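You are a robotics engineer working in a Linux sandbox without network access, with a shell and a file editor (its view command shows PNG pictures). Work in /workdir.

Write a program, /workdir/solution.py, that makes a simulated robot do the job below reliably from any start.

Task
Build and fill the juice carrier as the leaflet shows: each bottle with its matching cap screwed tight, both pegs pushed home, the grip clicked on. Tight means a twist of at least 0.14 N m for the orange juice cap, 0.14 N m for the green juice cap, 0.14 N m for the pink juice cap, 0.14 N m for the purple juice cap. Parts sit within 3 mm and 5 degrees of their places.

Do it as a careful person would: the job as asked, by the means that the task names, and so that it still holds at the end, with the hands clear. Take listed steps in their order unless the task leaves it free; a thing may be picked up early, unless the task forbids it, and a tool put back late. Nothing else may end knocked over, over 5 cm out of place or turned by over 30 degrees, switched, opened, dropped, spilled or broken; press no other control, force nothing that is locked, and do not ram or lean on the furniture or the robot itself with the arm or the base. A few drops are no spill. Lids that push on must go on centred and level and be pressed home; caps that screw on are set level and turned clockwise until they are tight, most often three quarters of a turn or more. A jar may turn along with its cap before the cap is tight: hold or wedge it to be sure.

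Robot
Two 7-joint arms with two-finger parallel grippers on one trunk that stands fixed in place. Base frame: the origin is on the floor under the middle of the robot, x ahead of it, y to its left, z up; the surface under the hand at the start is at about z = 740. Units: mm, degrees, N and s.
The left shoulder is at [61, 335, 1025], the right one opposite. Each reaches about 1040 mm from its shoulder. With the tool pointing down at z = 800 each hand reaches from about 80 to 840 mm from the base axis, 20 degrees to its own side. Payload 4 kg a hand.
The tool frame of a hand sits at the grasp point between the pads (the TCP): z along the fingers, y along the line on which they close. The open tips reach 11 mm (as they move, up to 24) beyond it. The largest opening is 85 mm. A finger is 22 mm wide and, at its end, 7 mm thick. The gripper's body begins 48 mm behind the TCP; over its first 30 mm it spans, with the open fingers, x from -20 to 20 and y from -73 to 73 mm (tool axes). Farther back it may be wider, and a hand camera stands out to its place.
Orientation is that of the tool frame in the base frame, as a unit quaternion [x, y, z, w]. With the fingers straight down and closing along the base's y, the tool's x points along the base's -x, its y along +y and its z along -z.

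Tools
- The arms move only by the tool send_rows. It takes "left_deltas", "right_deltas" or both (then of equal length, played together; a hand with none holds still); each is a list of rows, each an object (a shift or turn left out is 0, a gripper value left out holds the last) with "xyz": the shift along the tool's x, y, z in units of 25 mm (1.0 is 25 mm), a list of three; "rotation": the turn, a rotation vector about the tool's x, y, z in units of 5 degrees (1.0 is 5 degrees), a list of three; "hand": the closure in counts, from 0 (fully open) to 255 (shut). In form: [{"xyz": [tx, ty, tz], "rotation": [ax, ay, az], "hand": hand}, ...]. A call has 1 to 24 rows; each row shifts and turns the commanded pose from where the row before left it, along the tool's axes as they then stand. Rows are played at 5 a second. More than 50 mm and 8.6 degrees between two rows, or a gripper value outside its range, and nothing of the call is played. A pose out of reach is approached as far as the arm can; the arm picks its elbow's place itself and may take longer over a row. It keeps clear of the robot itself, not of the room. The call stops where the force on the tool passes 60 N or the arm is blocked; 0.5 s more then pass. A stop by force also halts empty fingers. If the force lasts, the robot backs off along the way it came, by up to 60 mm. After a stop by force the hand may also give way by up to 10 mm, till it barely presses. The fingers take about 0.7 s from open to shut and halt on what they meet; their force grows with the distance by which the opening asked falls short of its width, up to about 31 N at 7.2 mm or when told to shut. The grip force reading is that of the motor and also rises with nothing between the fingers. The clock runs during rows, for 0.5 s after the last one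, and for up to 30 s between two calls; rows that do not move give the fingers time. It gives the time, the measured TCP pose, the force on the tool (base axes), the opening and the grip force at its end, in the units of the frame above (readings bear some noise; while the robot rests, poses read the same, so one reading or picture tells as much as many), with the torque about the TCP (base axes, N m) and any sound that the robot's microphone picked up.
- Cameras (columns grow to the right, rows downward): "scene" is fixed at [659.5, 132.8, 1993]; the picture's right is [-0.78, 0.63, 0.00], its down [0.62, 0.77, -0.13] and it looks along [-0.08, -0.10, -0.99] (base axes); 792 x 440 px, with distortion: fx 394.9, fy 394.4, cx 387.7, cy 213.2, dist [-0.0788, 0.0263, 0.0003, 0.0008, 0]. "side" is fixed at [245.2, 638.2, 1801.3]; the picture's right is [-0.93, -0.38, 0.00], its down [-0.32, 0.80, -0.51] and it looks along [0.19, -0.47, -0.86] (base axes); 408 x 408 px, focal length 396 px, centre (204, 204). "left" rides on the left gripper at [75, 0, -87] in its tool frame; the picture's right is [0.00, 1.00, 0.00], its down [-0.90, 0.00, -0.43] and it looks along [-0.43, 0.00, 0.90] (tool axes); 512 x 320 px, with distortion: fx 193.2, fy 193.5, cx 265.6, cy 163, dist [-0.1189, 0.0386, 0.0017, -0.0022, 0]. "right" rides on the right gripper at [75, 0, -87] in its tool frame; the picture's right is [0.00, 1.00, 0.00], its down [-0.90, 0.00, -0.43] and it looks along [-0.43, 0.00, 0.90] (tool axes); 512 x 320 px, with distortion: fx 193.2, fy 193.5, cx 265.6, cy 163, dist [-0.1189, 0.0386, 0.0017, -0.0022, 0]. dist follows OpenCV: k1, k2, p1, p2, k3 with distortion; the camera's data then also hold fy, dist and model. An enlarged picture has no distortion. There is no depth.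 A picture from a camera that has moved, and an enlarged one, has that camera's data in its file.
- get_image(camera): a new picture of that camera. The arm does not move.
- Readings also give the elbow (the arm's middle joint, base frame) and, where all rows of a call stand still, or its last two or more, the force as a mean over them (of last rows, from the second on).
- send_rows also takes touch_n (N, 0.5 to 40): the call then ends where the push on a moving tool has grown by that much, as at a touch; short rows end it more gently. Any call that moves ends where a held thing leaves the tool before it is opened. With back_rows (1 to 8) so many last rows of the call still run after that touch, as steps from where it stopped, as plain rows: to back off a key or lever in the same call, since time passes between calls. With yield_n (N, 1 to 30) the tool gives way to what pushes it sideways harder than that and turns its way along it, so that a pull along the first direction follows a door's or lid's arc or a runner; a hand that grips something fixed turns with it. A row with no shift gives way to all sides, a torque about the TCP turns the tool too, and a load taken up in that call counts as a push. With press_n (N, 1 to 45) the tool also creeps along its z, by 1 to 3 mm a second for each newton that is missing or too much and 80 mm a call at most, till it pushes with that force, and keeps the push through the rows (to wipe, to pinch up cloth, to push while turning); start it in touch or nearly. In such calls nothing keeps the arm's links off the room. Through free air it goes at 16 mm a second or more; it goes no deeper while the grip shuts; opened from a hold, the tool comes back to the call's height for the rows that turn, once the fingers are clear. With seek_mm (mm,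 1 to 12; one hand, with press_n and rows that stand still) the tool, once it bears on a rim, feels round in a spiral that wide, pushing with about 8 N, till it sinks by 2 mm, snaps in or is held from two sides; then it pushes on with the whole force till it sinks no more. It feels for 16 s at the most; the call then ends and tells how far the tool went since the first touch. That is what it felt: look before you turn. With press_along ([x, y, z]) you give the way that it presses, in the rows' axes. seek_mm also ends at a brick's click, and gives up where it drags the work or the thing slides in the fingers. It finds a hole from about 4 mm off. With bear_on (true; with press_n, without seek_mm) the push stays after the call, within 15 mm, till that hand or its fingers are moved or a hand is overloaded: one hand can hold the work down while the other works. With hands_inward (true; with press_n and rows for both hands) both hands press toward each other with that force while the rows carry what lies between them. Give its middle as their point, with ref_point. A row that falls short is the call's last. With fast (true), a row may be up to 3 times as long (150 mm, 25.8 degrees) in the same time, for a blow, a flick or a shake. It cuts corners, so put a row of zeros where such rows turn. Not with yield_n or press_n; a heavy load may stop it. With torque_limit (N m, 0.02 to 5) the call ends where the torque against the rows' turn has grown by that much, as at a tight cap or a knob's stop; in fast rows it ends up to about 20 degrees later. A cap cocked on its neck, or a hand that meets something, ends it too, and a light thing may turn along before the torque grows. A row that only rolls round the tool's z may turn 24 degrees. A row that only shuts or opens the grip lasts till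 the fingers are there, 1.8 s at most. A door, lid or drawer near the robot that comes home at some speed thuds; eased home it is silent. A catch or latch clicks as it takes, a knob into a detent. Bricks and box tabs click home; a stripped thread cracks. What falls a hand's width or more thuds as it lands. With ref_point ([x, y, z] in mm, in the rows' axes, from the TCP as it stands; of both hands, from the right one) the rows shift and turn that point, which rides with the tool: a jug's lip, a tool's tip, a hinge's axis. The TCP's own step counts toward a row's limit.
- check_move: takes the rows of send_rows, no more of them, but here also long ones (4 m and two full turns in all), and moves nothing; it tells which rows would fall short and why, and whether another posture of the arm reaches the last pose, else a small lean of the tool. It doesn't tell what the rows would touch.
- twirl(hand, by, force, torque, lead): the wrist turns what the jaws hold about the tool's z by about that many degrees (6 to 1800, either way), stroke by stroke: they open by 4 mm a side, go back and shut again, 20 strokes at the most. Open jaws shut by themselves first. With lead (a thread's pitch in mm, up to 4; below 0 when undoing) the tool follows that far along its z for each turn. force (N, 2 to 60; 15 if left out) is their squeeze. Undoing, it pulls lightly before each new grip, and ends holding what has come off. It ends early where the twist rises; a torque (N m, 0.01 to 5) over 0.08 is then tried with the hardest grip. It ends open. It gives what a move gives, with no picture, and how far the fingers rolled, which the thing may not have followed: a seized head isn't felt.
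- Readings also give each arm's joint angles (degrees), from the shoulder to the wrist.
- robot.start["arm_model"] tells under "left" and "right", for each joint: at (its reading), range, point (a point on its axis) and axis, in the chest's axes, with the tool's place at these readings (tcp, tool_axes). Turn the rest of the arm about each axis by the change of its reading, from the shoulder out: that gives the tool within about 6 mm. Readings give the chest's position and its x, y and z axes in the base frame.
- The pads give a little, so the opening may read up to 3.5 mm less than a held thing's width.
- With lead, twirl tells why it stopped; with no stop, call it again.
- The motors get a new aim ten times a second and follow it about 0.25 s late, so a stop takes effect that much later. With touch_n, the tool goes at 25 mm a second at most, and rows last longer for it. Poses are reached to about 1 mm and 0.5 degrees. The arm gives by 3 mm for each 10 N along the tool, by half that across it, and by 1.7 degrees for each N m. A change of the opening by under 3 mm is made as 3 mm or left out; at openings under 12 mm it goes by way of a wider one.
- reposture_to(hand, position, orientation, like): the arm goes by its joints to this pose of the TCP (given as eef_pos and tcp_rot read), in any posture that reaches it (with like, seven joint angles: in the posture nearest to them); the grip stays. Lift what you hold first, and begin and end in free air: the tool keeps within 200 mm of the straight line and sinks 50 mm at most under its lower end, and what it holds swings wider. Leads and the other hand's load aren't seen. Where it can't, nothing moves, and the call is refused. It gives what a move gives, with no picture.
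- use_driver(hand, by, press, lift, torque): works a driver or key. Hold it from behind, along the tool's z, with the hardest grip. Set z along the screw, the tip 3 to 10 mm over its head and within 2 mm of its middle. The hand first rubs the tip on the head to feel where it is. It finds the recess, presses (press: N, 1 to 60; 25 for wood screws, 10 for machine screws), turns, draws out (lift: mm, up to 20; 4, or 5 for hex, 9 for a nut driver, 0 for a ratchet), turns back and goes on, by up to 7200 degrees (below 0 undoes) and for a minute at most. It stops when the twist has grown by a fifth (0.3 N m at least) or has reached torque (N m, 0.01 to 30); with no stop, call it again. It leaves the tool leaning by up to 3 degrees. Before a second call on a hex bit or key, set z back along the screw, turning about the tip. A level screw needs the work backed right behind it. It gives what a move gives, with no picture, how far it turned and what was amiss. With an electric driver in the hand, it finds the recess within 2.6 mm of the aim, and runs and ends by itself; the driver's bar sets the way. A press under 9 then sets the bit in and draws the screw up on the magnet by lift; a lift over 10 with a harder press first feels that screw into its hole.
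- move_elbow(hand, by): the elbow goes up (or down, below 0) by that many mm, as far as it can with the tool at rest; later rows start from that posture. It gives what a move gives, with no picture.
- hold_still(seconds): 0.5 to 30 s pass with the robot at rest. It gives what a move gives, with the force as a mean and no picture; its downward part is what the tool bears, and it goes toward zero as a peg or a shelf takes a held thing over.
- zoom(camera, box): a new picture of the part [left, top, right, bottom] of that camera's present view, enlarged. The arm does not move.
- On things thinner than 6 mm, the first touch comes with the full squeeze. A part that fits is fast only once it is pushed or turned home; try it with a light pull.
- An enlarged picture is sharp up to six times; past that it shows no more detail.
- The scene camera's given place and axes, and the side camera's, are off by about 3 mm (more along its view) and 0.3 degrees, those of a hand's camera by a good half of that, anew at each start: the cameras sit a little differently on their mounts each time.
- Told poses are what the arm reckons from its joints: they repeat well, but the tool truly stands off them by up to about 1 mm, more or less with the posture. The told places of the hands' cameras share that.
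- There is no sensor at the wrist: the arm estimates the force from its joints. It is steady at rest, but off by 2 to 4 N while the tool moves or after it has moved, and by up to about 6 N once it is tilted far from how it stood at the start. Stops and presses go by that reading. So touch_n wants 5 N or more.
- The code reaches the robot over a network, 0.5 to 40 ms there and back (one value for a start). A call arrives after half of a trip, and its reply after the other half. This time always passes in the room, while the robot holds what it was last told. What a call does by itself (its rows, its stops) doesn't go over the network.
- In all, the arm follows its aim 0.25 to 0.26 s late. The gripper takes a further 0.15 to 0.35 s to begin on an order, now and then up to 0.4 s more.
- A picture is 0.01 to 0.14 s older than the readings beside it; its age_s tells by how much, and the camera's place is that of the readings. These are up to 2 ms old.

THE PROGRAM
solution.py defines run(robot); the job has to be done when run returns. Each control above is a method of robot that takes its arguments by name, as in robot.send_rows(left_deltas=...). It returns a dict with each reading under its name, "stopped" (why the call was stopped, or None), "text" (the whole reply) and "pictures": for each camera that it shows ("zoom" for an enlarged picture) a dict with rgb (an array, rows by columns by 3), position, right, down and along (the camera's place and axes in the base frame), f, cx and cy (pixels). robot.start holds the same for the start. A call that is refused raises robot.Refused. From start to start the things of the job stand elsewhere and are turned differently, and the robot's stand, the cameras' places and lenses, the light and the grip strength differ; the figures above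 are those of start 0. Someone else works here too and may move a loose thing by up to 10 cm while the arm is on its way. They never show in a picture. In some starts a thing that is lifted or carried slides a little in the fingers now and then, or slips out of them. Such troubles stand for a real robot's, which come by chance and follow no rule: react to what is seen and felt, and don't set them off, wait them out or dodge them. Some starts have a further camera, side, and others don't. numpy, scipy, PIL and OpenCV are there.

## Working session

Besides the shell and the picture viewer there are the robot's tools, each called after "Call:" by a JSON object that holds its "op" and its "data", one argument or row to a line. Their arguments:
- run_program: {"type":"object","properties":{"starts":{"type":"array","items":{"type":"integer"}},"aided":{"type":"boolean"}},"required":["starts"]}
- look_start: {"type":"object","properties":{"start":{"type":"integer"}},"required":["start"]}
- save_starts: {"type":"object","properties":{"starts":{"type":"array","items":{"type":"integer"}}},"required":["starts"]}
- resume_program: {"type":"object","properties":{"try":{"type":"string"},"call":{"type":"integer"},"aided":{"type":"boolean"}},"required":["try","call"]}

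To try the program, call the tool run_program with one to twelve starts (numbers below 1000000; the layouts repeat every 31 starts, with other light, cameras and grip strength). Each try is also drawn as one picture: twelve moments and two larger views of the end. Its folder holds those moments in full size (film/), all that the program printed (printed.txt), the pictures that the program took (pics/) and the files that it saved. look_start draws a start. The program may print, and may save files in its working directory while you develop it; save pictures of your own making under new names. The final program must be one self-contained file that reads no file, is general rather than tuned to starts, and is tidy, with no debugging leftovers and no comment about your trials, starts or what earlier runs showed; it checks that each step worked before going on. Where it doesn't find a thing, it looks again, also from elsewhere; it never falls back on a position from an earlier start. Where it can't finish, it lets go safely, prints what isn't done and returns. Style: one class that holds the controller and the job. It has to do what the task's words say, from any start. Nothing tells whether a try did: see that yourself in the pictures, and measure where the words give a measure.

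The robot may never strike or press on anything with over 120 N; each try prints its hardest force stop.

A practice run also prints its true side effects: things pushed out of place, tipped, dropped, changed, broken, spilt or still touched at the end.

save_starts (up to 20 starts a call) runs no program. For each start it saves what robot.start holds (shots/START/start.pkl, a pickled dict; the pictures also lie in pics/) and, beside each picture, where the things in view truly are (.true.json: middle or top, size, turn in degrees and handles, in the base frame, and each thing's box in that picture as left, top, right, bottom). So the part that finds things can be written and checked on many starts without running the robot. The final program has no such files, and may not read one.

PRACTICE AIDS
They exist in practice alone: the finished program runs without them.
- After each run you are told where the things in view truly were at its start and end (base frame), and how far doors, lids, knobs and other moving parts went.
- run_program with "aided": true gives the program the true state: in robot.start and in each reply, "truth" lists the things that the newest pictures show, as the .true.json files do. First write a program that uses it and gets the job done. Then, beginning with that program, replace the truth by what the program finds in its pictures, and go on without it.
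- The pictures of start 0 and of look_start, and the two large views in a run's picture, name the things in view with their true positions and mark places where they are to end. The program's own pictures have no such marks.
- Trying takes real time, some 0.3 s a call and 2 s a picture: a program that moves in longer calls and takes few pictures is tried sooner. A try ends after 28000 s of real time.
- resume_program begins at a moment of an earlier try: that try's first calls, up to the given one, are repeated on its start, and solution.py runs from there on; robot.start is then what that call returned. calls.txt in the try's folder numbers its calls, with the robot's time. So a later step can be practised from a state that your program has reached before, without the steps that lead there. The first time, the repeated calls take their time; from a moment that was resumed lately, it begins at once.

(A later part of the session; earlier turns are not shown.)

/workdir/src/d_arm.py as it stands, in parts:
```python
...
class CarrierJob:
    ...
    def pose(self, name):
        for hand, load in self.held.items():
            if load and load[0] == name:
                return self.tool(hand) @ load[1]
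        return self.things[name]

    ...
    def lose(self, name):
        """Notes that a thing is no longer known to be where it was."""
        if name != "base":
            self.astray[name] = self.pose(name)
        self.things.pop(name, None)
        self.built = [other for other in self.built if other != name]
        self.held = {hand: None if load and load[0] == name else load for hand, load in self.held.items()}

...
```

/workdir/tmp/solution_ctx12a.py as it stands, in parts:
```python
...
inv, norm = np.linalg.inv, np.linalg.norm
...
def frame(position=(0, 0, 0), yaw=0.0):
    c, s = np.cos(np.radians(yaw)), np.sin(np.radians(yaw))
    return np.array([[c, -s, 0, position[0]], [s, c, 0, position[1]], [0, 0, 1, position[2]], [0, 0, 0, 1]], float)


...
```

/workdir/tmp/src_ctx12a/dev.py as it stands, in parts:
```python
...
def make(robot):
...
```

Call:
{"op": "run_program", "data": {
  "starts": [52299,99999,100002,200001,201010,202019,203028,204037,205046,206055,207064,208073]
}}

```text
start 52299: the program ran to its end; ended at 1843 s after 874 calls; force stops 0; side effects: none; picture: runs/058_start52299/film.png
truly, at the start (base frame, mm): carrier base middle [709.0, 112.0, 779.0], turned -81.0 degrees; plain slat middle [560.0, 326.0, 767.0], turned -83.0 degrees; green slat middle [526.0, 322.0, 767.0], turned -83.0 degrees; plain slat middle [630.0, 334.0, 767.0], turned -83.0 degrees; green slat middle [595.0, 330.0, 767.0], turned -83.0 degrees; cross divider middle [665.0, 338.0, 782.0], turned -83.0 degrees; handle board middle [704.0, 342.0, 844.0], turned -83.0 degrees; locking peg middle [567.0, 226.0, 748.0], turned -170.0 degrees; locking peg middle [777.0, 474.0, 748.0], turned 18.0 degrees; mango juice bottle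 middle [704.0, -121.0, 799.0], turned 63.0 degrees; lime juice bottle middle [571.0, 70.0, 799.0], turned 169.0 degrees; guava juice bottle middle [636.0, -19.0, 799.0], turned 112.0 degrees; grape juice bottle middle [678.0, -371.0, 799.0], turned 155.0 degrees; orange juice cap middle [663.0, -219.0, 747.0], turned 41.0 degrees; green juice cap middle [587.0, -372.0, 747.0], turned -125.0 degrees; pink juice cap middle [392.0, -131.0, 747.0], turned -127.0 degrees
truly, at the end (base frame, mm): carrier base middle [421.0, 12.0, 779.0], turned -86.0 degrees; plain slat middle [359.0, 7.0, 767.0], turned -86.0 degrees; green slat middle [359.0, 7.0, 797.0], turned -86.0 degrees; plain slat middle [484.0, 16.0, 767.0], turned -86.0 degrees; green slat middle [484.0, 16.0, 797.0], turned -86.0 degrees; cross divider middle [421.0, 12.0, 782.0], turned 4.0 degrees; handle board middle [421.0, 11.0, 844.0], turned -86.0 degrees; locking peg middle [416.0, 82.0, 799.0], turned 94.0 degrees; locking peg middle [426.0, -58.0, 800.0], turned -86.0 degrees; mango juice bottle middle [459.0, -18.0, 811.0], turned 93.0 degrees; lime juice bottle middle [453.0, 47.0, 811.0], turned -177.0 degrees; guava juice bottle middle [385.0, 41.0, 811.0], turned -176.0 degrees; grape juice bottle middle [391.0, -22.0, 811.0], turned -178.0 degrees; orange juice cap middle [459.0, -18.0, 865.0], turned -14.0 degrees; green juice cap middle [453.0, 47.0, 865.0], turned 177.0 degrees; pink juice cap middle [385.0, 41.0, 865.0], turned -123.0 degrees
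plain slat 2: the plain slat 2 slipped out of the fingers
orange bottle: the orange bottle slipped out of the fingers
orange cap: the orange cap slipped out of the fingers
peg 1: the peg 1 slipped out of the fingers
The carrier is built and filled.

start 99999: the program ran to its end; ended at 1558 s after 711 calls; force stops 0; side effects: none; picture: runs/058_start99999/film.png
truly, at the start (base frame, mm): carrier base middle [577.0, 119.0, 779.0], turned -101.0 degrees; plain slat middle [590.0, 356.0, 767.0], turned -80.0 degrees; green slat middle [555.0, 350.0, 767.0], turned -80.0 degrees; plain slat middle [659.0, 368.0, 767.0], turned -80.0 degrees; green slat middle [624.0, 362.0, 767.0], turned -80.0 degrees; cross divider middle [693.0, 374.0, 782.0], turned -80.0 degrees; handle board middle [733.0, 380.0, 844.0], turned -80.0 degrees; locking peg middle [486.0, 279.0, 748.0], turned -74.0 degrees; locking peg middle [430.0, 267.0, 748.0], turned -31.0 degrees; mango juice bottle middle [562.0, -140.0, 799.0], turned 12.0 degrees; lime juice bottle middle [676.0, -298.0, 799.0], turned -21.0 degrees; guava juice bottle middle [714.0, 127.0, 799.0], turned -69.0 degrees; grape juice bottle middle [420.0, 65.0, 799.0], turned -104.0 degrees; orange juice cap middle [702.0, -113.0, 747.0], turned 118.0 degrees; green juice cap middle [502.0, -256.0, 747.0], turned -164.0 degrees; pink juice cap middle [477.0, -47.0, 747.0], turned 135.0 degrees
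truly, at the end (base frame, mm): carrier base middle [440.0, 5.0, 779.0], turned -94.0 degrees; plain slat middle [377.0, 9.0, 767.0], turned -94.0 degrees; green slat middle [377.0, 9.0, 797.0], turned -94.0 degrees; plain slat middle [503.0, 1.0, 767.0], turned -94.0 degrees; green slat middle [502.0, 1.0, 797.0], turned -94.0 degrees; cross divider middle [440.0, 5.0, 782.0], turned -4.0 degrees; handle board middle [440.0, 5.0, 844.0], turned -94.0 degrees; locking peg middle [444.0, 75.0, 800.0], turned 87.0 degrees; locking peg middle [435.0, -65.0, 799.0], turned -94.0 degrees; mango juice bottle middle [472.0, -28.0, 811.0], turned 86.0 degrees; lime juice bottle middle [474.0, 36.0, 811.0], turned -5.0 degrees; guava juice bottle middle [409.0, 39.0, 811.0], turned -94.0 degrees; grape juice bottle middle [406.0, -25.0, 811.0], turned -95.0 degrees; orange juice cap middle [472.0, -28.0, 865.0], turned 55.0 degrees; green juice cap middle [474.0, 36.0, 865.0], turned 160.0 degrees; pink juice cap middle [409.0, 39.0, 865.0], turned 70.0 degrees
The carrier is built and filled.

start 100002: the program ran to its end; ended at 1670 s after 772 calls; force stops 0; side effects: none; picture: runs/058_start100002/film.png
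truly, at the start (base frame, mm): carrier base middle [615.0, 92.0, 779.0], turned -149.0 degrees; plain slat middle [679.0, 308.0, 767.0], turned -101.0 degrees; green slat middle [645.0, 314.0, 767.0], turned -101.0 degrees; plain slat middle [748.0, 295.0, 767.0], turned -101.0 degrees; green slat middle [713.0, 301.0, 767.0], turned -101.0 degrees; cross divider middle [782.0, 288.0, 782.0], turned -101.0 degrees; handle board middle [822.0, 281.0, 844.0], turned -101.0 degrees; locking peg middle [815.0, 449.0, 748.0], turned -13.0 degrees; locking peg middle [477.0, 478.0, 748.0], turned -95.0 degrees; mango juice bottle middle [773.0, -24.0, 799.0], turned -67.0 degrees; lime juice bottle middle [638.0, -118.0, 799.0], turned 13.0 degrees; guava juice bottle middle [698.0, -356.0, 799.0], turned -5.0 degrees; grape juice bottle middle [551.0, -255.0, 799.0], turned -179.0 degrees; orange juice cap middle [736.0, -217.0, 747.0], turned 133.0 degrees; green juice cap middle [470.0, -107.0, 747.0], turned -68.0 degrees; pink juice cap middle [473.0, -215.0, 747.0], turned -133.0 degrees
truly, at the end (base frame, mm): carrier base middle [445.0, 20.0, 779.0], turned -84.0 degrees; plain slat middle [382.0, 14.0, 767.0], turned -84.0 degrees; green slat middle [382.0, 13.0, 797.0], turned -84.0 degrees; plain slat middle [507.0, 27.0, 767.0], turned -84.0 degrees; green slat middle [507.0, 27.0, 797.0], turned -84.0 degrees; cross divider middle [445.0, 20.0, 782.0], turned -174.0 degrees; handle board middle [445.0, 20.0, 844.0], turned -84.0 degrees; locking peg middle [452.0, -50.0, 800.0], turned -84.0 degrees; locking peg middle [437.0, 90.0, 799.0], turned 97.0 degrees; mango juice bottle middle [483.0, -7.0, 811.0], turned 4.0 degrees; lime juice bottle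 middle [475.0, 56.0, 811.0], turned 95.0 degrees; guava juice bottle middle [407.0, 49.0, 811.0], turned 95.0 degrees; grape juice bottle middle [415.0, -14.0, 811.0], turned -85.0 degrees; orange juice cap middle [483.0, -7.0, 865.0], turned 108.0 degrees; green juice cap middle [475.0, 56.0, 865.0], turned -63.0 degrees; pink juice cap middle [407.0, 49.0, 865.0], turned 21.0 degrees
plain slat 1: the plain slat 1 slipped out of the fingers
plain slat 1: there was no room to grip the plain slat 1
The carrier is built and filled.

start 200001: the program ran to its end; ended at 1518 s after 742 calls; force stops 0; side effects: none; picture: runs/058_start200001/film.png
truly, at the start (base frame, mm): carrier base middle [508.0, 50.0, 779.0], turned 173.0 degrees; plain slat middle [610.0, 329.0, 767.0], turned -124.0 degrees; green slat middle [581.0, 349.0, 767.0], turned -124.0 degrees; plain slat middle [668.0, 290.0, 767.0], turned -124.0 degrees; green slat middle [639.0, 310.0, 767.0], turned -124.0 degrees; cross divider middle [697.0, 270.0, 782.0], turned -124.0 degrees; handle board middle [730.0, 248.0, 844.0], turned -124.0 degrees; locking peg middle [492.0, 361.0, 748.0], turned -136.0 degrees; locking peg middle [425.0, 247.0, 748.0], turned 78.0 degrees; mango juice bottle middle [680.0, -369.0, 799.0], turned 180.0 degrees; lime juice bottle middle [753.0, -319.0, 799.0], turned -1.0 degrees; guava juice bottle middle [745.0, -69.0, 799.0], turned 156.0 degrees; grape juice bottle middle [715.0, 100.0, 799.0], turned 40.0 degrees; orange juice cap middle [606.0, -357.0, 747.0], turned 99.0 degrees; green juice cap middle [672.0, -299.0, 747.0], turned 104.0 degrees; pink juice cap middle [757.0, -191.0, 747.0], turned 103.0 degrees
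truly, at the end (base frame, mm): carrier base middle [444.0, 0.0, 779.0], turned -90.0 degrees; plain slat middle [506.0, 0.0, 767.0], turned 90.0 degrees; green slat middle [506.0, 0.0, 797.0], turned 90.0 degrees; plain slat middle [381.0, -1.0, 767.0], turned 90.0 degrees; green slat middle [381.0, -1.0, 797.0], turned 90.0 degrees; cross divider middle [444.0, 0.0, 782.0], turned -180.0 degrees; handle board middle [444.0, 0.0, 844.0], turned -90.0 degrees; locking peg middle [443.0, 70.0, 800.0], turned 91.0 degrees; locking peg middle [444.0, -70.0, 800.0], turned -90.0 degrees; mango juice bottle middle [411.0, 32.0, 811.0], turned -91.0 degrees; lime juice bottle middle [411.0, -31.0, 811.0], turned 89.0 degrees; guava juice bottle middle [478.0, -31.0, 811.0], turned 179.0 degrees; grape juice bottle middle [478.0, 33.0, 811.0], turned -1.0 degrees; orange juice cap middle [411.0, 32.0, 865.0], turned 39.0 degrees; green juice cap middle [411.0, -31.0, 865.0], turned 42.0 degrees; pink juice cap middle [478.0, -31.0, 865.0], turned 43.0 degrees
The carrier is built and filled.

start 201010: the program ran to its end; ended at 1556 s after 756 calls; force stops 0; side effects: none; picture: runs/058_start201010/film.png
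truly, at the start (base frame, mm): carrier base middle [518.0, -22.0, 779.0], turned -121.0 degrees; plain slat middle [588.0, 221.0, 767.0], turned -120.0 degrees; green slat middle [558.0, 238.0, 767.0], turned -120.0 degrees; plain slat middle [649.0, 186.0, 767.0], turned -120.0 degrees; green slat middle [618.0, 203.0, 767.0], turned -120.0 degrees; cross divider middle [679.0, 168.0, 782.0], turned -120.0 degrees; handle board middle [714.0, 149.0, 844.0], turned -120.0 degrees; locking peg middle [865.0, 305.0, 748.0], turned -74.0 degrees; locking peg middle [758.0, 390.0, 748.0], turned -158.0 degrees; mango juice bottle middle [709.0, 9.0, 799.0], turned 35.0 degrees; lime juice bottle middle [699.0, -143.0, 799.0], turned 48.0 degrees; guava juice bottle middle [427.0, -189.0, 799.0], turned -56.0 degrees; grape juice bottle middle [571.0, -362.0, 799.0], turned -7.0 degrees; orange juice cap middle [783.0, -335.0, 747.0], turned 58.0 degrees; green juice cap middle [821.0, -409.0, 747.0], turned -172.0 degrees; pink juice cap middle [762.0, -265.0, 747.0], turned 173.0 degrees
truly, at the end (base frame, mm): carrier base middle [446.0, 3.0, 779.0], turned -87.0 degrees; plain slat middle [383.0, 0.0, 767.0], turned 93.0 degrees; green slat middle [383.0, 0.0, 797.0], turned 93.0 degrees; plain slat middle [509.0, 7.0, 767.0], turned 93.0 degrees; green slat middle [509.0, 7.0, 797.0], turned 93.0 degrees; cross divider middle [446.0, 3.0, 782.0], turned -177.0 degrees; handle board middle [446.0, 3.0, 844.0], turned -87.0 degrees; locking peg middle [450.0, -67.0, 800.0], turned -88.0 degrees; locking peg middle [443.0, 73.0, 800.0], turned 93.0 degrees; mango juice bottle middle [483.0, -26.0, 811.0], turned 92.0 degrees; lime juice bottle middle [478.0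, 37.0, 811.0], turned 92.0 degrees; guava juice bottle middle [411.0, 34.0, 811.0], turned 1.0 degrees; grape juice bottle middle [414.0, -30.0, 811.0], turned 91.0 degrees; orange juice cap middle [483.0, -26.0, 865.0], turned -1.0 degrees; green juice cap middle [478.0, 37.0, 865.0], turned -171.0 degrees; pink juice cap middle [411.0, 34.0, 865.0], turned 112.0 degrees
placing the base: the fingers missed the base
The carrier is built and filled.

start 202019: the program ran to its end; ended at 1501 s after 707 calls; force stops 0; side effects: none; picture: runs/058_start202019/film.png
truly, at the start (base frame, mm): carrier base middle [630.0, -70.0, 779.0], turned 3.0 degrees; plain slat middle [613.0, 182.0, 767.0], turned -87.0 degrees; green slat middle [578.0, 181.0, 767.0], turned -87.0 degrees; plain slat middle [683.0, 185.0, 767.0], turned -87.0 degrees; green slat middle [648.0, 184.0, 767.0], turned -87.0 degrees; cross divider middle [718.0, 187.0, 782.0], turned -87.0 degrees; handle board middle [758.0, 189.0, 844.0], turned -87.0 degrees; locking peg middle [455.0, 244.0, 748.0], turned 108.0 degrees; locking peg middle [926.0, 220.0, 748.0], turned -42.0 degrees; mango juice bottle middle [666.0, 60.0, 799.0], turned -33.0 degrees; lime juice bottle middle [782.0, 54.0, 799.0], turned -167.0 degrees; guava juice bottle middle [555.0, -286.0, 799.0], turned -19.0 degrees; grape juice bottle middle [457.0, -141.0, 799.0], turned -131.0 degrees; orange juice cap middle [608.0, -440.0, 747.0], turned -172.0 degrees; green juice cap middle [455.0, -437.0, 747.0], turned 88.0 degrees; pink juice cap middle [453.0, -249.0, 747.0], turned -156.0 degrees
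truly, at the end (base frame, mm): carrier base middle [443.0, 17.0, 779.0], turned 88.0 degrees; plain slat middle [380.0, 19.0, 767.0], turned -92.0 degrees; green slat middle [380.0, 19.0, 797.0], turned -92.0 degrees; plain slat middle [505.0, 15.0, 767.0], turned -92.0 degrees; green slat middle [505.0, 15.0, 797.0], turned -92.0 degrees; cross divider middle [443.0, 17.0, 782.0], turned 178.0 degrees; handle board middle [443.0, 17.0, 844.0], turned -92.0 degrees; locking peg middle [445.0, 87.0, 800.0], turned 89.0 degrees; locking peg middle [440.0, -53.0, 800.0], turned -92.0 degrees; mango juice bottle middle [475.0, -15.0, 811.0], turned -3.0 degrees; lime juice bottle middle [478.0, 49.0, 811.0], turned -93.0 degrees; guava juice bottle middle [410.0, 50.0, 811.0], turned -4.0 degrees; grape juice bottle middle [408.0, -13.0, 811.0], turned -92.0 degrees; orange juice cap middle [475.0, -15.0, 865.0], turned 155.0 degrees; green juice cap middle [478.0, 49.0, 865.0], turned 26.0 degrees; pink juice cap middle [410.0, 50.0, 865.0], turned 110.0 degrees
The carrier is built and filled.

start 203028: the program ran to its end; ended at 1527 s after 741 calls; force stops 0; side effects: none; picture: runs/058_start203028/film.png
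truly, at the start (base frame, mm): carrier base middle [604.0, 98.0, 779.0], turned -96.0 degrees; plain slat middle [621.0, 309.0, 767.0], turned -98.0 degrees; green slat middle [586.0, 314.0, 767.0], turned -98.0 degrees; plain slat middle [690.0, 300.0, 767.0], turned -98.0 degrees; green slat middle [655.0, 305.0, 767.0], turned -98.0 degrees; cross divider middle [725.0, 295.0, 782.0], turned -98.0 degrees; handle board middle [764.0, 289.0, 844.0], turned -98.0 degrees; locking peg middle [485.0, 297.0, 748.0], turned 10.0 degrees; locking peg middle [658.0, 424.0, 748.0], turned 59.0 degrees; mango juice bottle middle [388.0, 21.0, 799.0], turned 154.0 degrees; lime juice bottle middle [802.0, -319.0, 799.0], turned 176.0 degrees; guava juice bottle middle [723.0, -81.0, 799.0], turned 91.0 degrees; grape juice bottle middle [588.0, -134.0, 799.0], turned 148.0 degrees; orange juice cap middle [632.0, -36.0, 747.0], turned 62.0 degrees; green juice cap middle [659.0, -259.0, 747.0], turned -48.0 degrees; pink juice cap middle [480.0, 10.0, 747.0], turned -77.0 degrees
truly, at the end (base frame, mm): carrier base middle [440.0, 3.0, 779.0], turned -92.0 degrees; plain slat middle [378.0, 5.0, 767.0], turned -92.0 degrees; green slat middle [378.0, 5.0, 797.0], turned -92.0 degrees; plain slat middle [503.0, 0.0, 767.0], turned -92.0 degrees; green slat middle [503.0, 0.0, 797.0], turned -92.0 degrees; cross divider middle [441.0, 2.0, 782.0], turned 178.0 degrees; handle board middle [440.0, 2.0, 844.0], turned -92.0 degrees; locking peg middle [438.0, -67.0, 799.0], turned -92.0 degrees; locking peg middle [443.0, 73.0, 800.0], turned 88.0 degrees; mango juice bottle middle [474.0, -29.0, 811.0], turned 177.0 degrees; lime juice bottle middle [476.0, 34.0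, 811.0], turned -94.0 degrees; guava juice bottle middle [409.0, 35.0, 811.0], turned 176.0 degrees; grape juice bottle middle [405.0, -27.0, 811.0], turned 177.0 degrees; orange juice cap middle [474.0, -29.0, 865.0], turned 0.0 degrees; green juice cap middle [476.0, 34.0, 865.0], turned -110.0 degrees; pink juice cap middle [409.0, 35.0, 865.0], turned -18.0 degrees
The carrier is built and filled.

start 204037: the program ran to its end; ended at 1626 s after 776 calls; force stops 0; side effects: none; picture: runs/058_start204037/film.png
truly, at the start (base frame, mm): carrier base middle [502.0, 111.0, 779.0], turned -179.0 degrees; plain slat middle [595.0, 390.0, 767.0], turned -92.0 degrees; green slat middle [560.0, 391.0, 767.0], turned -92.0 degrees; plain slat middle [665.0, 388.0, 767.0], turned -92.0 degrees; green slat middle [630.0, 389.0, 767.0], turned -92.0 degrees; cross divider middle [700.0, 387.0, 782.0], turned -92.0 degrees; handle board middle [740.0, 386.0, 844.0], turned -92.0 degrees; locking peg middle [510.0, 302.0, 748.0], turned -86.0 degrees; locking peg middle [853.0, 508.0, 748.0], turned -44.0 degrees; mango juice bottle middle [690.0, 143.0, 799.0], turned 95.0 degrees; lime juice bottle middle [381.0, -34.0, 799.0], turned 54.0 degrees; guava juice bottle middle [608.0, -116.0, 799.0], turned 81.0 degrees; grape juice bottle middle [404.0, -259.0, 799.0], turned 79.0 degrees; orange juice cap middle [714.0, -222.0, 747.0], turned 141.0 degrees; green juice cap middle [706.0, -12.0, 747.0], turned 42.0 degrees; pink juice cap middle [549.0, -205.0, 747.0], turned 20.0 degrees
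truly, at the end (base frame, mm): carrier base middle [444.0, 4.0, 779.0], turned -89.0 degrees; plain slat middle [382.0, 3.0, 767.0], turned -89.0 degrees; green slat middle [382.0, 3.0, 797.0], turned -89.0 degrees; plain slat middle [507.0, 4.0, 767.0], turned -89.0 degrees; green slat middle [507.0, 5.0, 797.0], turned -89.0 degrees; cross divider middle [444.0, 4.0, 782.0], turned -179.0 degrees; handle board middle [444.0, 4.0, 844.0], turned -89.0 degrees; locking peg middle [444.0, 74.0, 800.0], turned 91.0 degrees; locking peg middle [445.0, -67.0, 800.0], turned -89.0 degrees; mango juice bottle middle [477.0, -27.0, 811.0], turned 179.0 degrees; lime juice bottle middle [477.0, 37.0, 811.0], turned 89.0 degrees; guava juice bottle middle [410.0, 35.0, 811.0], turned 89.0 degrees; grape juice bottle middle [413.0, -29.0, 811.0], turned 90.0 degrees; orange juice cap middle [477.0, -27.0, 865.0], turned 19.0 degrees; green juice cap middle [477.0, 37.0, 865.0], turned 73.0 degrees; pink juice cap middle [410.0, 35.0, 865.0], turned -102.0 degrees
peg 1: the peg 1 slipped out of the fingers
The carrier is built and filled.

start 205046: the program ran to its end; ended at 1559 s after 739 calls; force stops 0; side effects: none; picture: runs/058_start205046/film.png
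truly, at the start (base frame, mm): carrier base middle [534.0, 6.0, 779.0], turned 103.0 degrees; plain slat middle [614.0, 188.0, 767.0], turned -90.0 degrees; green slat middle [579.0, 188.0, 767.0], turned -90.0 degrees; plain slat middle [684.0, 188.0, 767.0], turned -90.0 degrees; green slat middle [649.0, 188.0, 767.0], turned -90.0 degrees; cross divider middle [719.0, 187.0, 782.0], turned -90.0 degrees; handle board middle [759.0, 187.0, 844.0], turned -90.0 degrees; locking peg middle [771.0, 295.0, 748.0], turned -125.0 degrees; locking peg middle [472.0, 145.0, 748.0], turned 134.0 degrees; mango juice bottle middle [760.0, -433.0, 799.0], turned 98.0 degrees; lime juice bottle middle [522.0, -137.0, 799.0], turned -19.0 degrees; guava juice bottle middle [619.0, -512.0, 799.0], turned 55.0 degrees; grape juice bottle middle [641.0, -142.0, 799.0], turned -167.0 degrees; orange juice cap middle [414.0, -309.0, 747.0], turned -173.0 degrees; green juice cap middle [656.0, -279.0, 747.0], turned 76.0 degrees; pink juice cap middle [576.0, -261.0, 747.0], turned 146.0 degrees
truly, at the end (base frame, mm): carrier base middle [443.0, 2.0, 779.0], turned 87.0 degrees; plain slat middle [380.0, 6.0, 767.0], turned -93.0 degrees; green slat middle [380.0, 5.0, 797.0], turned -93.0 degrees; plain slat middle [506.0, 0.0, 767.0], turned -93.0 degrees; green slat middle [505.0, 0.0, 797.0], turned -93.0 degrees; cross divider middle [443.0, 2.0, 782.0], turned -2.0 degrees; handle board middle [443.0, 3.0, 844.0], turned -93.0 degrees; locking peg middle [446.0, 73.0, 800.0], turned 88.0 degrees; locking peg middle [440.0, -68.0, 800.0], turned -93.0 degrees; mango juice bottle middle [476.0, -30.0, 811.0], turned 177.0 degrees; lime juice bottle middle [477.0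, 32.0, 811.0], turned -5.0 degrees; guava juice bottle middle [411.0, 36.0, 811.0], turned 86.0 degrees; grape juice bottle middle [410.0, -28.0, 811.0], turned -94.0 degrees; orange juice cap middle [476.0, -30.0, 865.0], turned 155.0 degrees; green juice cap middle [477.0, 32.0, 865.0], turned 10.0 degrees; pink juice cap middle [411.0, 36.0, 865.0], turned 112.0 degrees
orange bottle: the orange bottle slipped out of the fingers
purple cap: the fingers missed the purple cap
The carrier is built and filled.

start 206055: the program ran to its end; ended at 1493 s after 713 calls; force stops 0; side effects: none; picture: runs/058_start206055/film.png
truly, at the start (base frame, mm): carrier base middle [521.0, -74.0, 779.0], turned 1.0 degrees; plain slat middle [633.0, 87.0, 767.0], turned -84.0 degrees; green slat middle [599.0, 83.0, 767.0], turned -84.0 degrees; plain slat middle [703.0, 94.0, 767.0], turned -84.0 degrees; green slat middle [668.0, 90.0, 767.0], turned -84.0 degrees; cross divider middle [738.0, 98.0, 782.0], turned -84.0 degrees; handle board middle [778.0, 102.0, 844.0], turned -84.0 degrees; locking peg middle [573.0, 223.0, 748.0], turned -3.0 degrees; locking peg middle [672.0, 314.0, 748.0], turned 150.0 degrees; mango juice bottle middle [529.0, -212.0, 799.0], turned 90.0 degrees; lime juice bottle middle [702.0, -206.0, 799.0], turned 164.0 degrees; guava juice bottle middle [680.0, -442.0, 799.0], turned 175.0 degrees; grape juice bottle middle [779.0, -308.0, 799.0], turned -1.0 degrees; orange juice cap middle [723.0, -111.0, 747.0], turned 164.0 degrees; green juice cap middle [609.0, -389.0, 747.0], turned -128.0 degrees; pink juice cap middle [409.0, -273.0, 747.0], turned -126.0 degrees
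truly, at the end (base frame, mm): carrier base middle [446.0, 0.0, 779.0], turned 85.0 degrees; plain slat middle [383.0, 5.0, 767.0], turned -95.0 degrees; green slat middle [384.0, 5.0, 797.0], turned -95.0 degrees; plain slat middle [508.0, -5.0, 767.0], turned -95.0 degrees; green slat middle [508.0, -6.0, 797.0], turned -95.0 degrees; cross divider middle [446.0, -1.0, 782.0], turned -5.0 degrees; handle board middle [446.0, -1.0, 844.0], turned -95.0 degrees; locking peg middle [440.0, -70.0, 800.0], turned -95.0 degrees; locking peg middle [452.0, 70.0, 800.0], turned 86.0 degrees; mango juice bottle middle [477.0, -34.0, 811.0], turned 174.0 degrees; lime juice bottle middle [481.0, 28.0, 811.0], turned 173.0 degrees; guava juice bottle middle [415.0, 34.0, 811.0], turned -96.0 degrees; grape juice bottle middle [410.0, -29.0, 811.0], turned 84.0 degrees; orange juice cap middle [477.0, -34.0, 865.0], turned -53.0 degrees; green juice cap middle [481.0, 28.0, 865.0], turned 165.0 degrees; pink juice cap middle [415.0, 34.0, 865.0], turned -163.0 degrees
The carrier is built and filled.

start 207064: the program ran to its end; ended at 1504 s after 734 calls; force stops 0; side effects: none; picture: runs/058_start207064/film.png
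truly, at the start (base frame, mm): carrier base middle [573.0, 87.0, 779.0], turned -93.0 degrees; plain slat middle [611.0, 255.0, 767.0], turned -77.0 degrees; green slat middle [577.0, 247.0, 767.0], turned -77.0 degrees; plain slat middle [679.0, 270.0, 767.0], turned -77.0 degrees; green slat middle [645.0, 262.0, 767.0], turned -77.0 degrees; cross divider middle [714.0, 277.0, 782.0], turned -77.0 degrees; handle board middle [753.0, 286.0, 844.0], turned -77.0 degrees; locking peg middle [660.0, 440.0, 748.0], turned -36.0 degrees; locking peg middle [536.0, 377.0, 748.0], turned -179.0 degrees; mango juice bottle middle [368.0, -169.0, 799.0], turned 170.0 degrees; lime juice bottle middle [712.0, -75.0, 799.0], turned 150.0 degrees; guava juice bottle middle [447.0, -103.0, 799.0], turned 163.0 degrees; grape juice bottle middle [638.0, -311.0, 799.0], turned -147.0 degrees; orange juice cap middle [757.0, -201.0, 747.0], turned -86.0 degrees; green juice cap middle [524.0, -240.0, 747.0], turned -47.0 degrees; pink juice cap middle [724.0, -396.0, 747.0], turned -103.0 degrees
truly, at the end (base frame, mm): carrier base middle [403.0, 39.0, 779.0], turned -92.0 degrees; plain slat middle [340.0, 41.0, 767.0], turned -92.0 degrees; green slat middle [340.0, 41.0, 797.0], turned -91.0 degrees; plain slat middle [466.0, 37.0, 767.0], turned -92.0 degrees; green slat middle [466.0, 38.0, 797.0], turned -92.0 degrees; cross divider middle [403.0, 39.0, 782.0], turned -2.0 degrees; handle board middle [403.0, 39.0, 844.0], turned -92.0 degrees; locking peg middle [405.0, 109.0, 800.0], turned 89.0 degrees; locking peg middle [401.0, -31.0, 800.0], turned -91.0 degrees; mango juice bottle middle [435.0, 7.0, 811.0], turned 178.0 degrees; lime juice bottle middle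 [437.0, 70.0, 811.0], turned 177.0 degrees; guava juice bottle middle [371.0, 72.0, 811.0], turned 177.0 degrees; grape juice bottle middle [369.0, 8.0, 811.0], turned -92.0 degrees; orange juice cap middle [435.0, 7.0, 865.0], turned -148.0 degrees; green juice cap middle [437.0, 70.0, 865.0], turned -169.0 degrees; pink juice cap middle [371.0, 72.0, 865.0], turned 163.0 degrees
The carrier is built and filled.

start 208073: the program ran to its end; ended at 1521 s after 743 calls; force stops 0; side effects: none; picture: runs/058_start208073/film.png
truly, at the start (base frame, mm): carrier base middle [597.0, 28.0, 779.0], turned 74.0 degrees; plain slat middle [644.0, 234.0, 767.0], turned -89.0 degrees; green slat middle [609.0, 234.0, 767.0], turned -89.0 degrees; plain slat middle [714.0, 235.0, 767.0], turned -89.0 degrees; green slat middle [679.0, 234.0, 767.0], turned -89.0 degrees; cross divider middle [749.0, 235.0, 782.0], turned -89.0 degrees; handle board middle [789.0, 235.0, 844.0], turned -89.0 degrees; locking peg middle [419.0, 110.0, 748.0], turned -38.0 degrees; locking peg middle [637.0, 333.0, 748.0], turned 8.0 degrees; mango juice bottle middle [723.0, -161.0, 799.0], turned -4.0 degrees; lime juice bottle middle [616.0, -385.0, 799.0], turned -167.0 degrees; guava juice bottle middle [545.0, -147.0, 799.0], turned -101.0 degrees; grape juice bottle middle [762.0, -29.0, 799.0], turned 178.0 degrees; orange juice cap middle [642.0, -294.0, 747.0], turned -58.0 degrees; green juice cap middle [804.0, -162.0, 747.0], turned 47.0 degrees; pink juice cap middle [636.0, -207.0, 747.0], turned 29.0 degrees
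truly, at the end (base frame, mm): carrier base middle [464.0, -16.0, 779.0], turned 90.0 degrees; plain slat middle [402.0, -16.0, 767.0], turned -90.0 degrees; green slat middle [402.0, -16.0, 797.0], turned -90.0 degrees; plain slat middle [527.0, -16.0, 767.0], turned -90.0 degrees; green slat middle [527.0, -16.0, 797.0], turned -90.0 degrees; cross divider middle [464.0, -16.0, 782.0], turned 0.0 degrees; handle board middle [464.0, -16.0, 844.0], turned -90.0 degrees; locking peg middle [464.0, -86.0, 800.0], turned -90.0 degrees; locking peg middle [465.0, 55.0, 799.0], turned 90.0 degrees; mango juice bottle middle [499.0, -46.0, 811.0], turned 89.0 degrees; lime juice bottle middle [498.0, 17.0, 811.0], turned -91.0 degrees; guava juice bottle middle [431.0, 16.0, 811.0], turned -91.0 degrees; grape juice bottle middle [432.0, -47.0, 811.0], turned 179.0 degrees; orange juice cap middle [499.0, -46.0, 865.0], turned -147.0 degrees; green juice cap middle [498.0, 17.0, 865.0], turned 16.0 degrees; pink juice cap middle [431.0, 16.0, 865.0], turned -32.0 degrees
The carrier is built and filled.
```

```bash
cd /workdir && cat src/y.py && cat > src/z5.py <<'EOF'


def run(robot):
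    job = make(robot)
    seat = inv(job.pose("base")) @ job.pose("orange bottle")
    job.bound_for = {"orange bottle": [seat]}
    job.things["orange bottle"] = frame(74 * Z) @ job.things["orange bottle"]
    job.lose("orange bottle")
    job.stop_before = "pink cap"
    try: job.run()
    except SystemExit: pass
EOF
./build.sh dev.py z5.py
```

```text
def run(robot):
    print(os.getcwd())
    make(robot).run()
ok 0.7
```

Call:
{"op": "resume_program", "data": {
  "try": "057_start99999",
  "call": 308
}}

```text
start 99999: the program crashed; ended at 632 s after 0 calls; force stops 0; side effects: none; picture: runs/059_start99999/film.png
truly, at the start (base frame, mm): carrier base middle [577.0, 119.0, 779.0], turned -101.0 degrees; plain slat middle [590.0, 356.0, 767.0], turned -80.0 degrees; green slat middle [555.0, 350.0, 767.0], turned -80.0 degrees; plain slat middle [659.0, 368.0, 767.0], turned -80.0 degrees; green slat middle [624.0, 362.0, 767.0], turned -80.0 degrees; cross divider middle [693.0, 374.0, 782.0], turned -80.0 degrees; handle board middle [733.0, 380.0, 844.0], turned -80.0 degrees; locking peg middle [486.0, 279.0, 748.0], turned -74.0 degrees; locking peg middle [430.0, 267.0, 748.0], turned -31.0 degrees; mango juice bottle middle [562.0, -140.0, 799.0], turned 12.0 degrees; lime juice bottle middle [676.0, -298.0, 799.0], turned -21.0 degrees; guava juice bottle middle [714.0, 127.0, 799.0], turned -69.0 degrees; grape juice bottle middle [420.0, 65.0, 799.0], turned -104.0 degrees; orange juice cap middle [702.0, -113.0, 747.0], turned 118.0 degrees; green juice cap middle [502.0, -256.0, 747.0], turned -164.0 degrees; pink juice cap middle [477.0, -47.0, 747.0], turned 135.0 degrees
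truly, at the end (base frame, mm): carrier base middle [440.0, 2.0, 779.0], turned -75.0 degrees; plain slat middle [380.0, -15.0, 767.0], turned -75.0 degrees; green slat middle [380.0, -14.0, 797.0], turned -75.0 degrees; plain slat middle [501.0, 18.0, 767.0], turned -75.0 degrees; green slat middle [501.0, 18.0, 797.0], turned -75.0 degrees; cross divider middle [440.0, 5.0, 782.0], turned 15.0 degrees; handle board middle [734.0, 381.0, 844.0], turned -80.0 degrees; locking peg middle [486.0, 279.0, 748.0], turned -74.0 degrees; locking peg middle [430.0, 267.0, 748.0], turned -31.0 degrees; mango juice bottle middle [448.0, 24.0, 835.0], turned 17.0 degrees; lime juice bottle middle [676.0, -298.0, 799.0], turned -21.0 degrees; guava juice bottle middle [398.0, 25.0, 811.0], turned -74.0 degrees; grape juice bottle middle [415.0, -38.0, 811.0], turned -75.0 degrees; orange juice cap middle [702.0, -113.0, 747.0], turned 118.0 degrees; green juice cap middle [502.0, -256.0, 747.0], turned -164.0 degrees; pink juice cap middle [452.0, -152.0, 747.0], turned 126.0 degrees
Traceback (most recent call last):
  File "solution.py", line 2406, in run
    job = make(robot)
  File "solution.py", line 2394, in make
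    files = [f for f in glob.glob("/workdir/runs/*/state_*.pkl") if abs(float(f.split("_")[-2]) - robot.start["clock"]) < 6]
                                                                        ~~~~~^^^^^^^^^^^^^^^^^^
ValueError: could not convert string to float: 'start0/state'
```

```bash
cd /workdir && sed -i 's#/workdir/runs/\*/state_#/workdir/runs/0[5-9]*/state_#' src/dev.py && ./build.sh dev.py z5.py; df -h /workdir | tail -1; du -sh runs
```

```text
ok 0.7
/dev/vda        252G   21G   62G  25% /
19G	runs
```

Call:
{"op": "resume_program", "data": {
  "try": "057_start99999",
  "call": 308
}}

```text
start 99999: the program ran to its end; ended at 1673 s after 380 calls; force stops 0; side effects: none; picture: runs/060_start99999/film.png
truly, at the start (base frame, mm): carrier base middle [577.0, 119.0, 779.0], turned -101.0 degrees; plain slat middle [590.0, 356.0, 767.0], turned -80.0 degrees; green slat middle [555.0, 350.0, 767.0], turned -80.0 degrees; plain slat middle [659.0, 368.0, 767.0], turned -80.0 degrees; green slat middle [624.0, 362.0, 767.0], turned -80.0 degrees; cross divider middle [693.0, 374.0, 782.0], turned -80.0 degrees; handle board middle [733.0, 380.0, 844.0], turned -80.0 degrees; locking peg middle [486.0, 279.0, 748.0], turned -74.0 degrees; locking peg middle [430.0, 267.0, 748.0], turned -31.0 degrees; mango juice bottle middle [562.0, -140.0, 799.0], turned 12.0 degrees; lime juice bottle middle [676.0, -298.0, 799.0], turned -21.0 degrees; guava juice bottle middle [714.0, 127.0, 799.0], turned -69.0 degrees; grape juice bottle middle [420.0, 65.0, 799.0], turned -104.0 degrees; orange juice cap middle [702.0, -113.0, 747.0], turned 118.0 degrees; green juice cap middle [502.0, -256.0, 747.0], turned -164.0 degrees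; pink juice cap middle [477.0, -47.0, 747.0], turned 135.0 degrees
truly, at the end (base frame, mm): carrier base middle [442.0, 1.0, 779.0], turned -79.0 degrees; plain slat middle [381.0, -12.0, 767.0], turned -79.0 degrees; green slat middle [381.0, -11.0, 797.0], turned -79.0 degrees; plain slat middle [504.0, 13.0, 767.0], turned -79.0 degrees; green slat middle [504.0, 13.0, 797.0], turned -79.0 degrees; cross divider middle [444.0, 1.0, 782.0], turned 11.0 degrees; handle board middle [734.0, 381.0, 844.0], turned -80.0 degrees; locking peg middle [486.0, 279.0, 748.0], turned -74.0 degrees; locking peg middle [430.0, 267.0, 748.0], turned -31.0 degrees; mango juice bottle middle [481.0, -23.0, 811.0], turned -169.0 degrees; lime juice bottle middle [469.0, 39.0, 811.0], turned 12.0 degrees; guava juice bottle middle [401.0, 27.0, 811.0], turned -79.0 degrees; grape juice bottle middle [416.0, -37.0, 811.0], turned -80.0 degrees; orange juice cap middle [702.0, -113.0, 747.0], turned 118.0 degrees; green juice cap middle [502.0, -256.0, 747.0], turned -164.0 degrees; pink juice cap middle [452.0, -152.0, 747.0], turned 126.0 degrees
orange bottle: the orange bottle is nowhere to be seen
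orange bottle: the orange bottle is nowhere to be seen
orange bottle: there was no room to grip the orange bottle
orange bottle: there was no room to grip the orange bottle
orange bottle: there was no room to grip the orange bottle
orange bottle: the orange bottle slipped out of the fingers
orange bottle: the orange bottle slipped out of the fingers
orange bottle: the fingers missed the orange bottle
```

```bash
cd /workdir && grep -v 'top(' runs/060_start99999/log.txt | cut -c1-200 | awk '/^== green bottle/{exit} {print}'
```

```text
resumed /workdir/runs/057_start99999/state_632.3_308.pkl
== orange bottle call 308 clock 632.3 real 0 cpu 1
  f085 HUNT orange bottle at [424.  88. 760.] views 3: sup 0.46/95 col 0.32 mid [483.  -21.8 805. ] up [-0.07 -0.02 -1.  ] cpu 13
  f086 HUNT orange bottle at [481. -21. 780.] views 3: sup 0.37/247 col 0.45 mid [483.5 -19.9 806.4] up [0.04 0.06 1.  ] cpu 24
!! orange bottle RuntimeError('the orange bottle is nowhere to be seen')
== drawing back call 354 clock 757.3 real 87 cpu 25
== orange bottle call 354 clock 757.3 real 87 cpu 25
  f088 HUNT orange bottle at [424.  88. 760.] views 3: sup 0.43/151 col 0.55 mid [481.7 -24.9 818.5] up [-0.03 -0.03 -1.  ] cpu 38
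  f089 HUNT orange bottle at [481. -21. 780.] views 3: sup 0.39/362 col 0.82 mid [454.3   1.  817.4] up [-0.73  0.    0.68] cpu 49
!! orange bottle RuntimeError('the orange bottle is nowhere to be seen')
== drawing back call 395 clock 877.8 real 171 cpu 49
== orange bottle call 395 clock 877.8 real 171 cpu 49
  f091 HUNT orange bottle at [424.  88. 760.] views 3: sup 0.34/140 col 0.57 mid [473.6 -23.6 807.6] up [0.   0.08 1.  ] cpu 62
  f092 HUNT orange bottle at [481. -21. 780.] views 3: sup 0.60/441 col 0.76 mid [457.3  -5.8 835.9] up [ 0.01 -1.    0.04] cpu 72
   [419] stopped in row 13 (left hand): TOUCH; the commanded pose now lies on the row's line, as fa [] 
!! orange bottle RuntimeError('there was no room to grip the orange bottle')
== drawing back call 421 clock 975.6 real 252 cpu 81
== orange bottle call 422 clock 978.3 real 254 cpu 81
  f094 HUNT orange bottle at [474.  -0. 760.] views 3: sup 0.76/510 col 0.72 mid [454.1  24.6 834.6] up [ 0.01  1.   -0.04] cpu 94
   [438] stopped in row 14 (left hand): TOUCH; the commanded pose now lies on the row's line, as fa [] 
!! orange bottle RuntimeError('there was no room to grip the orange bottle')
== drawing back call 440 clock 1045.8 real 308 cpu 100
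== orange bottle call 441 clock 1048.5 real 309 cpu 100
  f096 HUNT orange bottle at [454.  15. 760.] views 3: sup 0.32/274 col 0.65 mid [462.4  11.5 834.6] up [-0.14  0.99  0.08] cpu 113
  f097 HUNT orange bottle at [454.  25. 780.] views 3: sup 0.57/522 col 0.75 mid [455.1  28.1 834.4] up [ 0.   -1.   -0.05] cpu 124
   [462] stopped in row 13 (left hand): TOUCH; the commanded pose now lies on the row's line, as fa [] 
!! orange bottle RuntimeError('there was no room to grip the orange bottle')
== drawing back call 464 clock 1127.1 real 378 cpu 129
== orange bottle call 465 clock 1129.8 real 380 cpu 129
  f099 HUNT orange bottle at [483.  21. 760.] views 3: sup 0.31/300 col 0.81 mid [481.9 -18.9 811.1] up [-0.03 -0.01  1.  ] cpu 140
  f100 HUNT orange bottle at [455.  28. 780.] views 3: sup 0.61/592 col 0.74 mid [456.7  29.4 834.3] up [ 0.01  1.   -0.04] cpu 153
   take orange bottle right [462.  25. 849. -12. -12. -44.] [52. 43.  0. 83. 21. 58. 72.]
  f101 inspect1 orange bottle: sup 0.71/171 col 0.82 at [499.7 -12.  837. ] -43.7 d [ 0.1  0.2 -1. ] [ 0.1  0.  -0. ]
   [489] shut right 46.4 [-0.1 -0.2  0.7]
  f102 check_load1 orange bottle: sup 0.58/162 col -1.00 at [ 605.3 -200.2  787.9] -119.3 d [-0.   0.3  0.3] [ 0.1  0.1 -0.1]
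   [494] stopped in row 6 (right hand): TOUCH; the commanded pose now lies on the row's line, as fa [] 
   [494] lower short 1.1 [-0.4 -1.3 -3.3]
   take orange bottle right [ 631. -155.  774.  -26.   15. -120.] [ 26.  78.   0.  24.  17. 103.  34.]
  f103 inspect1 orange bottle: sup 0.64/184 col 0.76 at [ 606.  -200.5  763.6] -119.7 d [-0.4  0.7  0.1] [ 0.3  0.  -0. ]
   [501] shut right 46.4 [ 0.1 -1.4  3. ]
  f104 check_load1 orange bottle: sup 0.69/177 col -1.00 at [ 580.8 -449.8  762.7] -90.0 d [-1.8  0.2  1.6] [-0.1 -0.1 -0.2]
   [506] lower short 0.2 [-0.2  0.3 -1.9]
   take orange bottle right [ 580. -450.  866.    0.   -0.  -90.] [-12.  40.   0.  84.   0.  57. 102.]
  f105 inspect1 orange bottle: sup 0.73/182 col 0.52 at [ 580.1 -450.9  740.2] -89.9 d [0.9 0.1 0.2] [-0.   0.   0.1]
   [513] shut right 28.0 [ 1.3 -1.2 -0.9]
   [515] stopped in row 9 (right hand): the held thing left the tool; the commanded pose is now the [] [[25.6, 31.6, 29.2, 94.5, -16.7, 56.7, 69.5]]
!! orange bottle RuntimeError('the orange bottle slipped out of the fingers')
== drawing back call 515 clock 1252.8 real 481 cpu 160
== orange bottle call 516 clock 1255.5 real 483 cpu 160
  f107 HUNT orange bottle at [ 553. -345.  760.] views 3: sup 0.69/580 col 0.71 mid [ 552.8 -339.8  799.1] up [ 0. -0.  1.] cpu 168
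   take orange bottle right [ 553. -340.  866.   -0.   -0. -238.] [ -1.  35.   0.  93.   0.  52. -57.]
  f108 inspect1 orange bottle: sup 0.71/170 col 0.53 at [ 552.8 -339.7  740. ] 62.9 d [ 0.1 -0.   0. ] [ 0.  -0.   0.8]
   [531] shut right 28.8 [-1.  -0.4 -1.1]
   [533] stopped in row 4 (right hand): the held thing left the tool; the commanded pose is now the [] [[38.4, 41.8, 60.2, 93.1, -38.3, 67.7, -22.2]]
!! orange bottle RuntimeError('the orange bottle slipped out of the fingers')
== drawing back call 533 clock 1293.3 real 511 cpu 168
== orange bottle call 534 clock 1296.0 real 512 cpu 168
  f110 HUNT orange bottle at [ 606. -364.  760.] views 3: sup 0.77/575 col 0.77 mid [ 634.2 -372.5  764.3] up [-1.   -0.    0.01] cpu 176
   take orange bottle left [ 620. -367.  771.  -22.  -56.  159.] [  63.   80.    0.   42.   83.   35. -106.]
  f111 inspect1 orange bottle: sup 0.58/179 col 0.76 at [ 579.6 -350.5  763.7] -20.7 d [ 0.3  1.2 -0.1] [-0.5 -0.  -0. ]
   [552] shut left 53.2 [-3.1 -2.4 -2.1]
!! orange bottle RuntimeError('the fingers missed the orange bottle')
== drawing back call 553 clock 1351.7 real 549 cpu 179
== orange bottle call 554 clock 1354.4 real 550 cpu 179
  f113 HUNT orange bottle at [ 608. -365.  760.] views 3: sup 0.75/609 col 0.76 mid [ 635.9 -373.1  764.8] up [-1. -0. -0.] cpu 187
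   take orange bottle left [ 624. -368.  773.  -16.  -42.  -21.] [ 60.  83.   0.  23.  40.  44. 119.]
  f114 inspect1 orange bottle: sup 0.79/160 col 0.79 at [ 584.2 -352.8  763.3] -21.1 d [0.7 0.4 3.2] [-0.1  0.  -0. ]
   [571] shut left 46.4 [-1.4 -0.9 -0.3]
  f115 check_load1 orange bottle: sup 0.69/64 col -1.00 at [ 506.1 -375.9  789.9] -30.3 d [-1.2 -0.2  1.8] [-0.1  1.  -0.1]
   [576] lower short 0.6 [-1.8 -2.6 -1.3]
   take orange bottle right [ 556. -404.  770.   15.   26. -210.] [-13.  64.   0.  58.  -8.  87. -14.]
  f116 inspect1 orange bottle: sup 0.82/182 col 0.77 at [ 500.4 -372.4  763.3] -30.4 d [ 0.6 -0.5 -5.3] [ 0.4 -0.   0. ]
   [585] shut right 46.4 [-0.3 -1.  -0.1]
  f117 check_load1 orange bottle: sup 0.52/77 col -1.00 at [ 630.  -441.3  760.9] 89.8 d [-1.5 -0.1  4.6] [-0.   6.7 -0. ]
   [591] lower short 1.8 [-2.3 -0.1  3.8]
   take orange bottle right [ 630. -450.  866.    0.   -0. -240.] [-11.  46.   0.  72.   0.  63. -49.]
  f118 inspect1 orange bottle: sup 0.79/168 col 0.47 at [ 630.6 -454.5  739.9] 90.4 d [-4.5 -0.6 -0.1] [-0.  -0.   0.4]
   [599] shut right 28.8 [-2.3 -1.3  0.3]
  f119 line_up1 base: sup 0.74/372 col 0.74 at [440.8   2.5 740. ] 105.4 d [ 1.  -0.2  0.4] [-0.   0.   0.2]
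  f120 side_view1 base: sup 0.91/218 col -1.00 at [4.411e+02 7.000e-01 7.398e+02] 105.4 d [-1.8  0.2 -0.2] [-0.  0. -0.]
  f121 check_load2 orange bottle: sup 0.65/339 col -1.00 at [480.  -18.7 827.8] -164.7 d [ 0.5 -0.1 -0.2] [-0.   0.1 -0.1]
   [610] lower short 0.4 [-0.3 -0.3 -4.1]
   [613] lower short 0.5 [-1.  -0.2 -2.6]
  f122 misfit1 base: sup 0.90/412 col 0.74 at [440.7   1.7 739.6] 105.2 d [-0.7  0.3 -0.4] [-0.   0.  -0.2]
  f123 side_view1 base: sup 0.95/222 col -1.00 at [4.410e+02 4.000e-01 7.395e+02] 105.2 d [-1.3  0.1 -0.1] [-0.  0.  0.]
  f124 misfit2 orange bottle: sup 0.69/235 col 0.51 at [481.3 -19.4 752.6] -164.8 d [-0.3 -0.9  1. ] [-0.1  0.1 -0. ]
```

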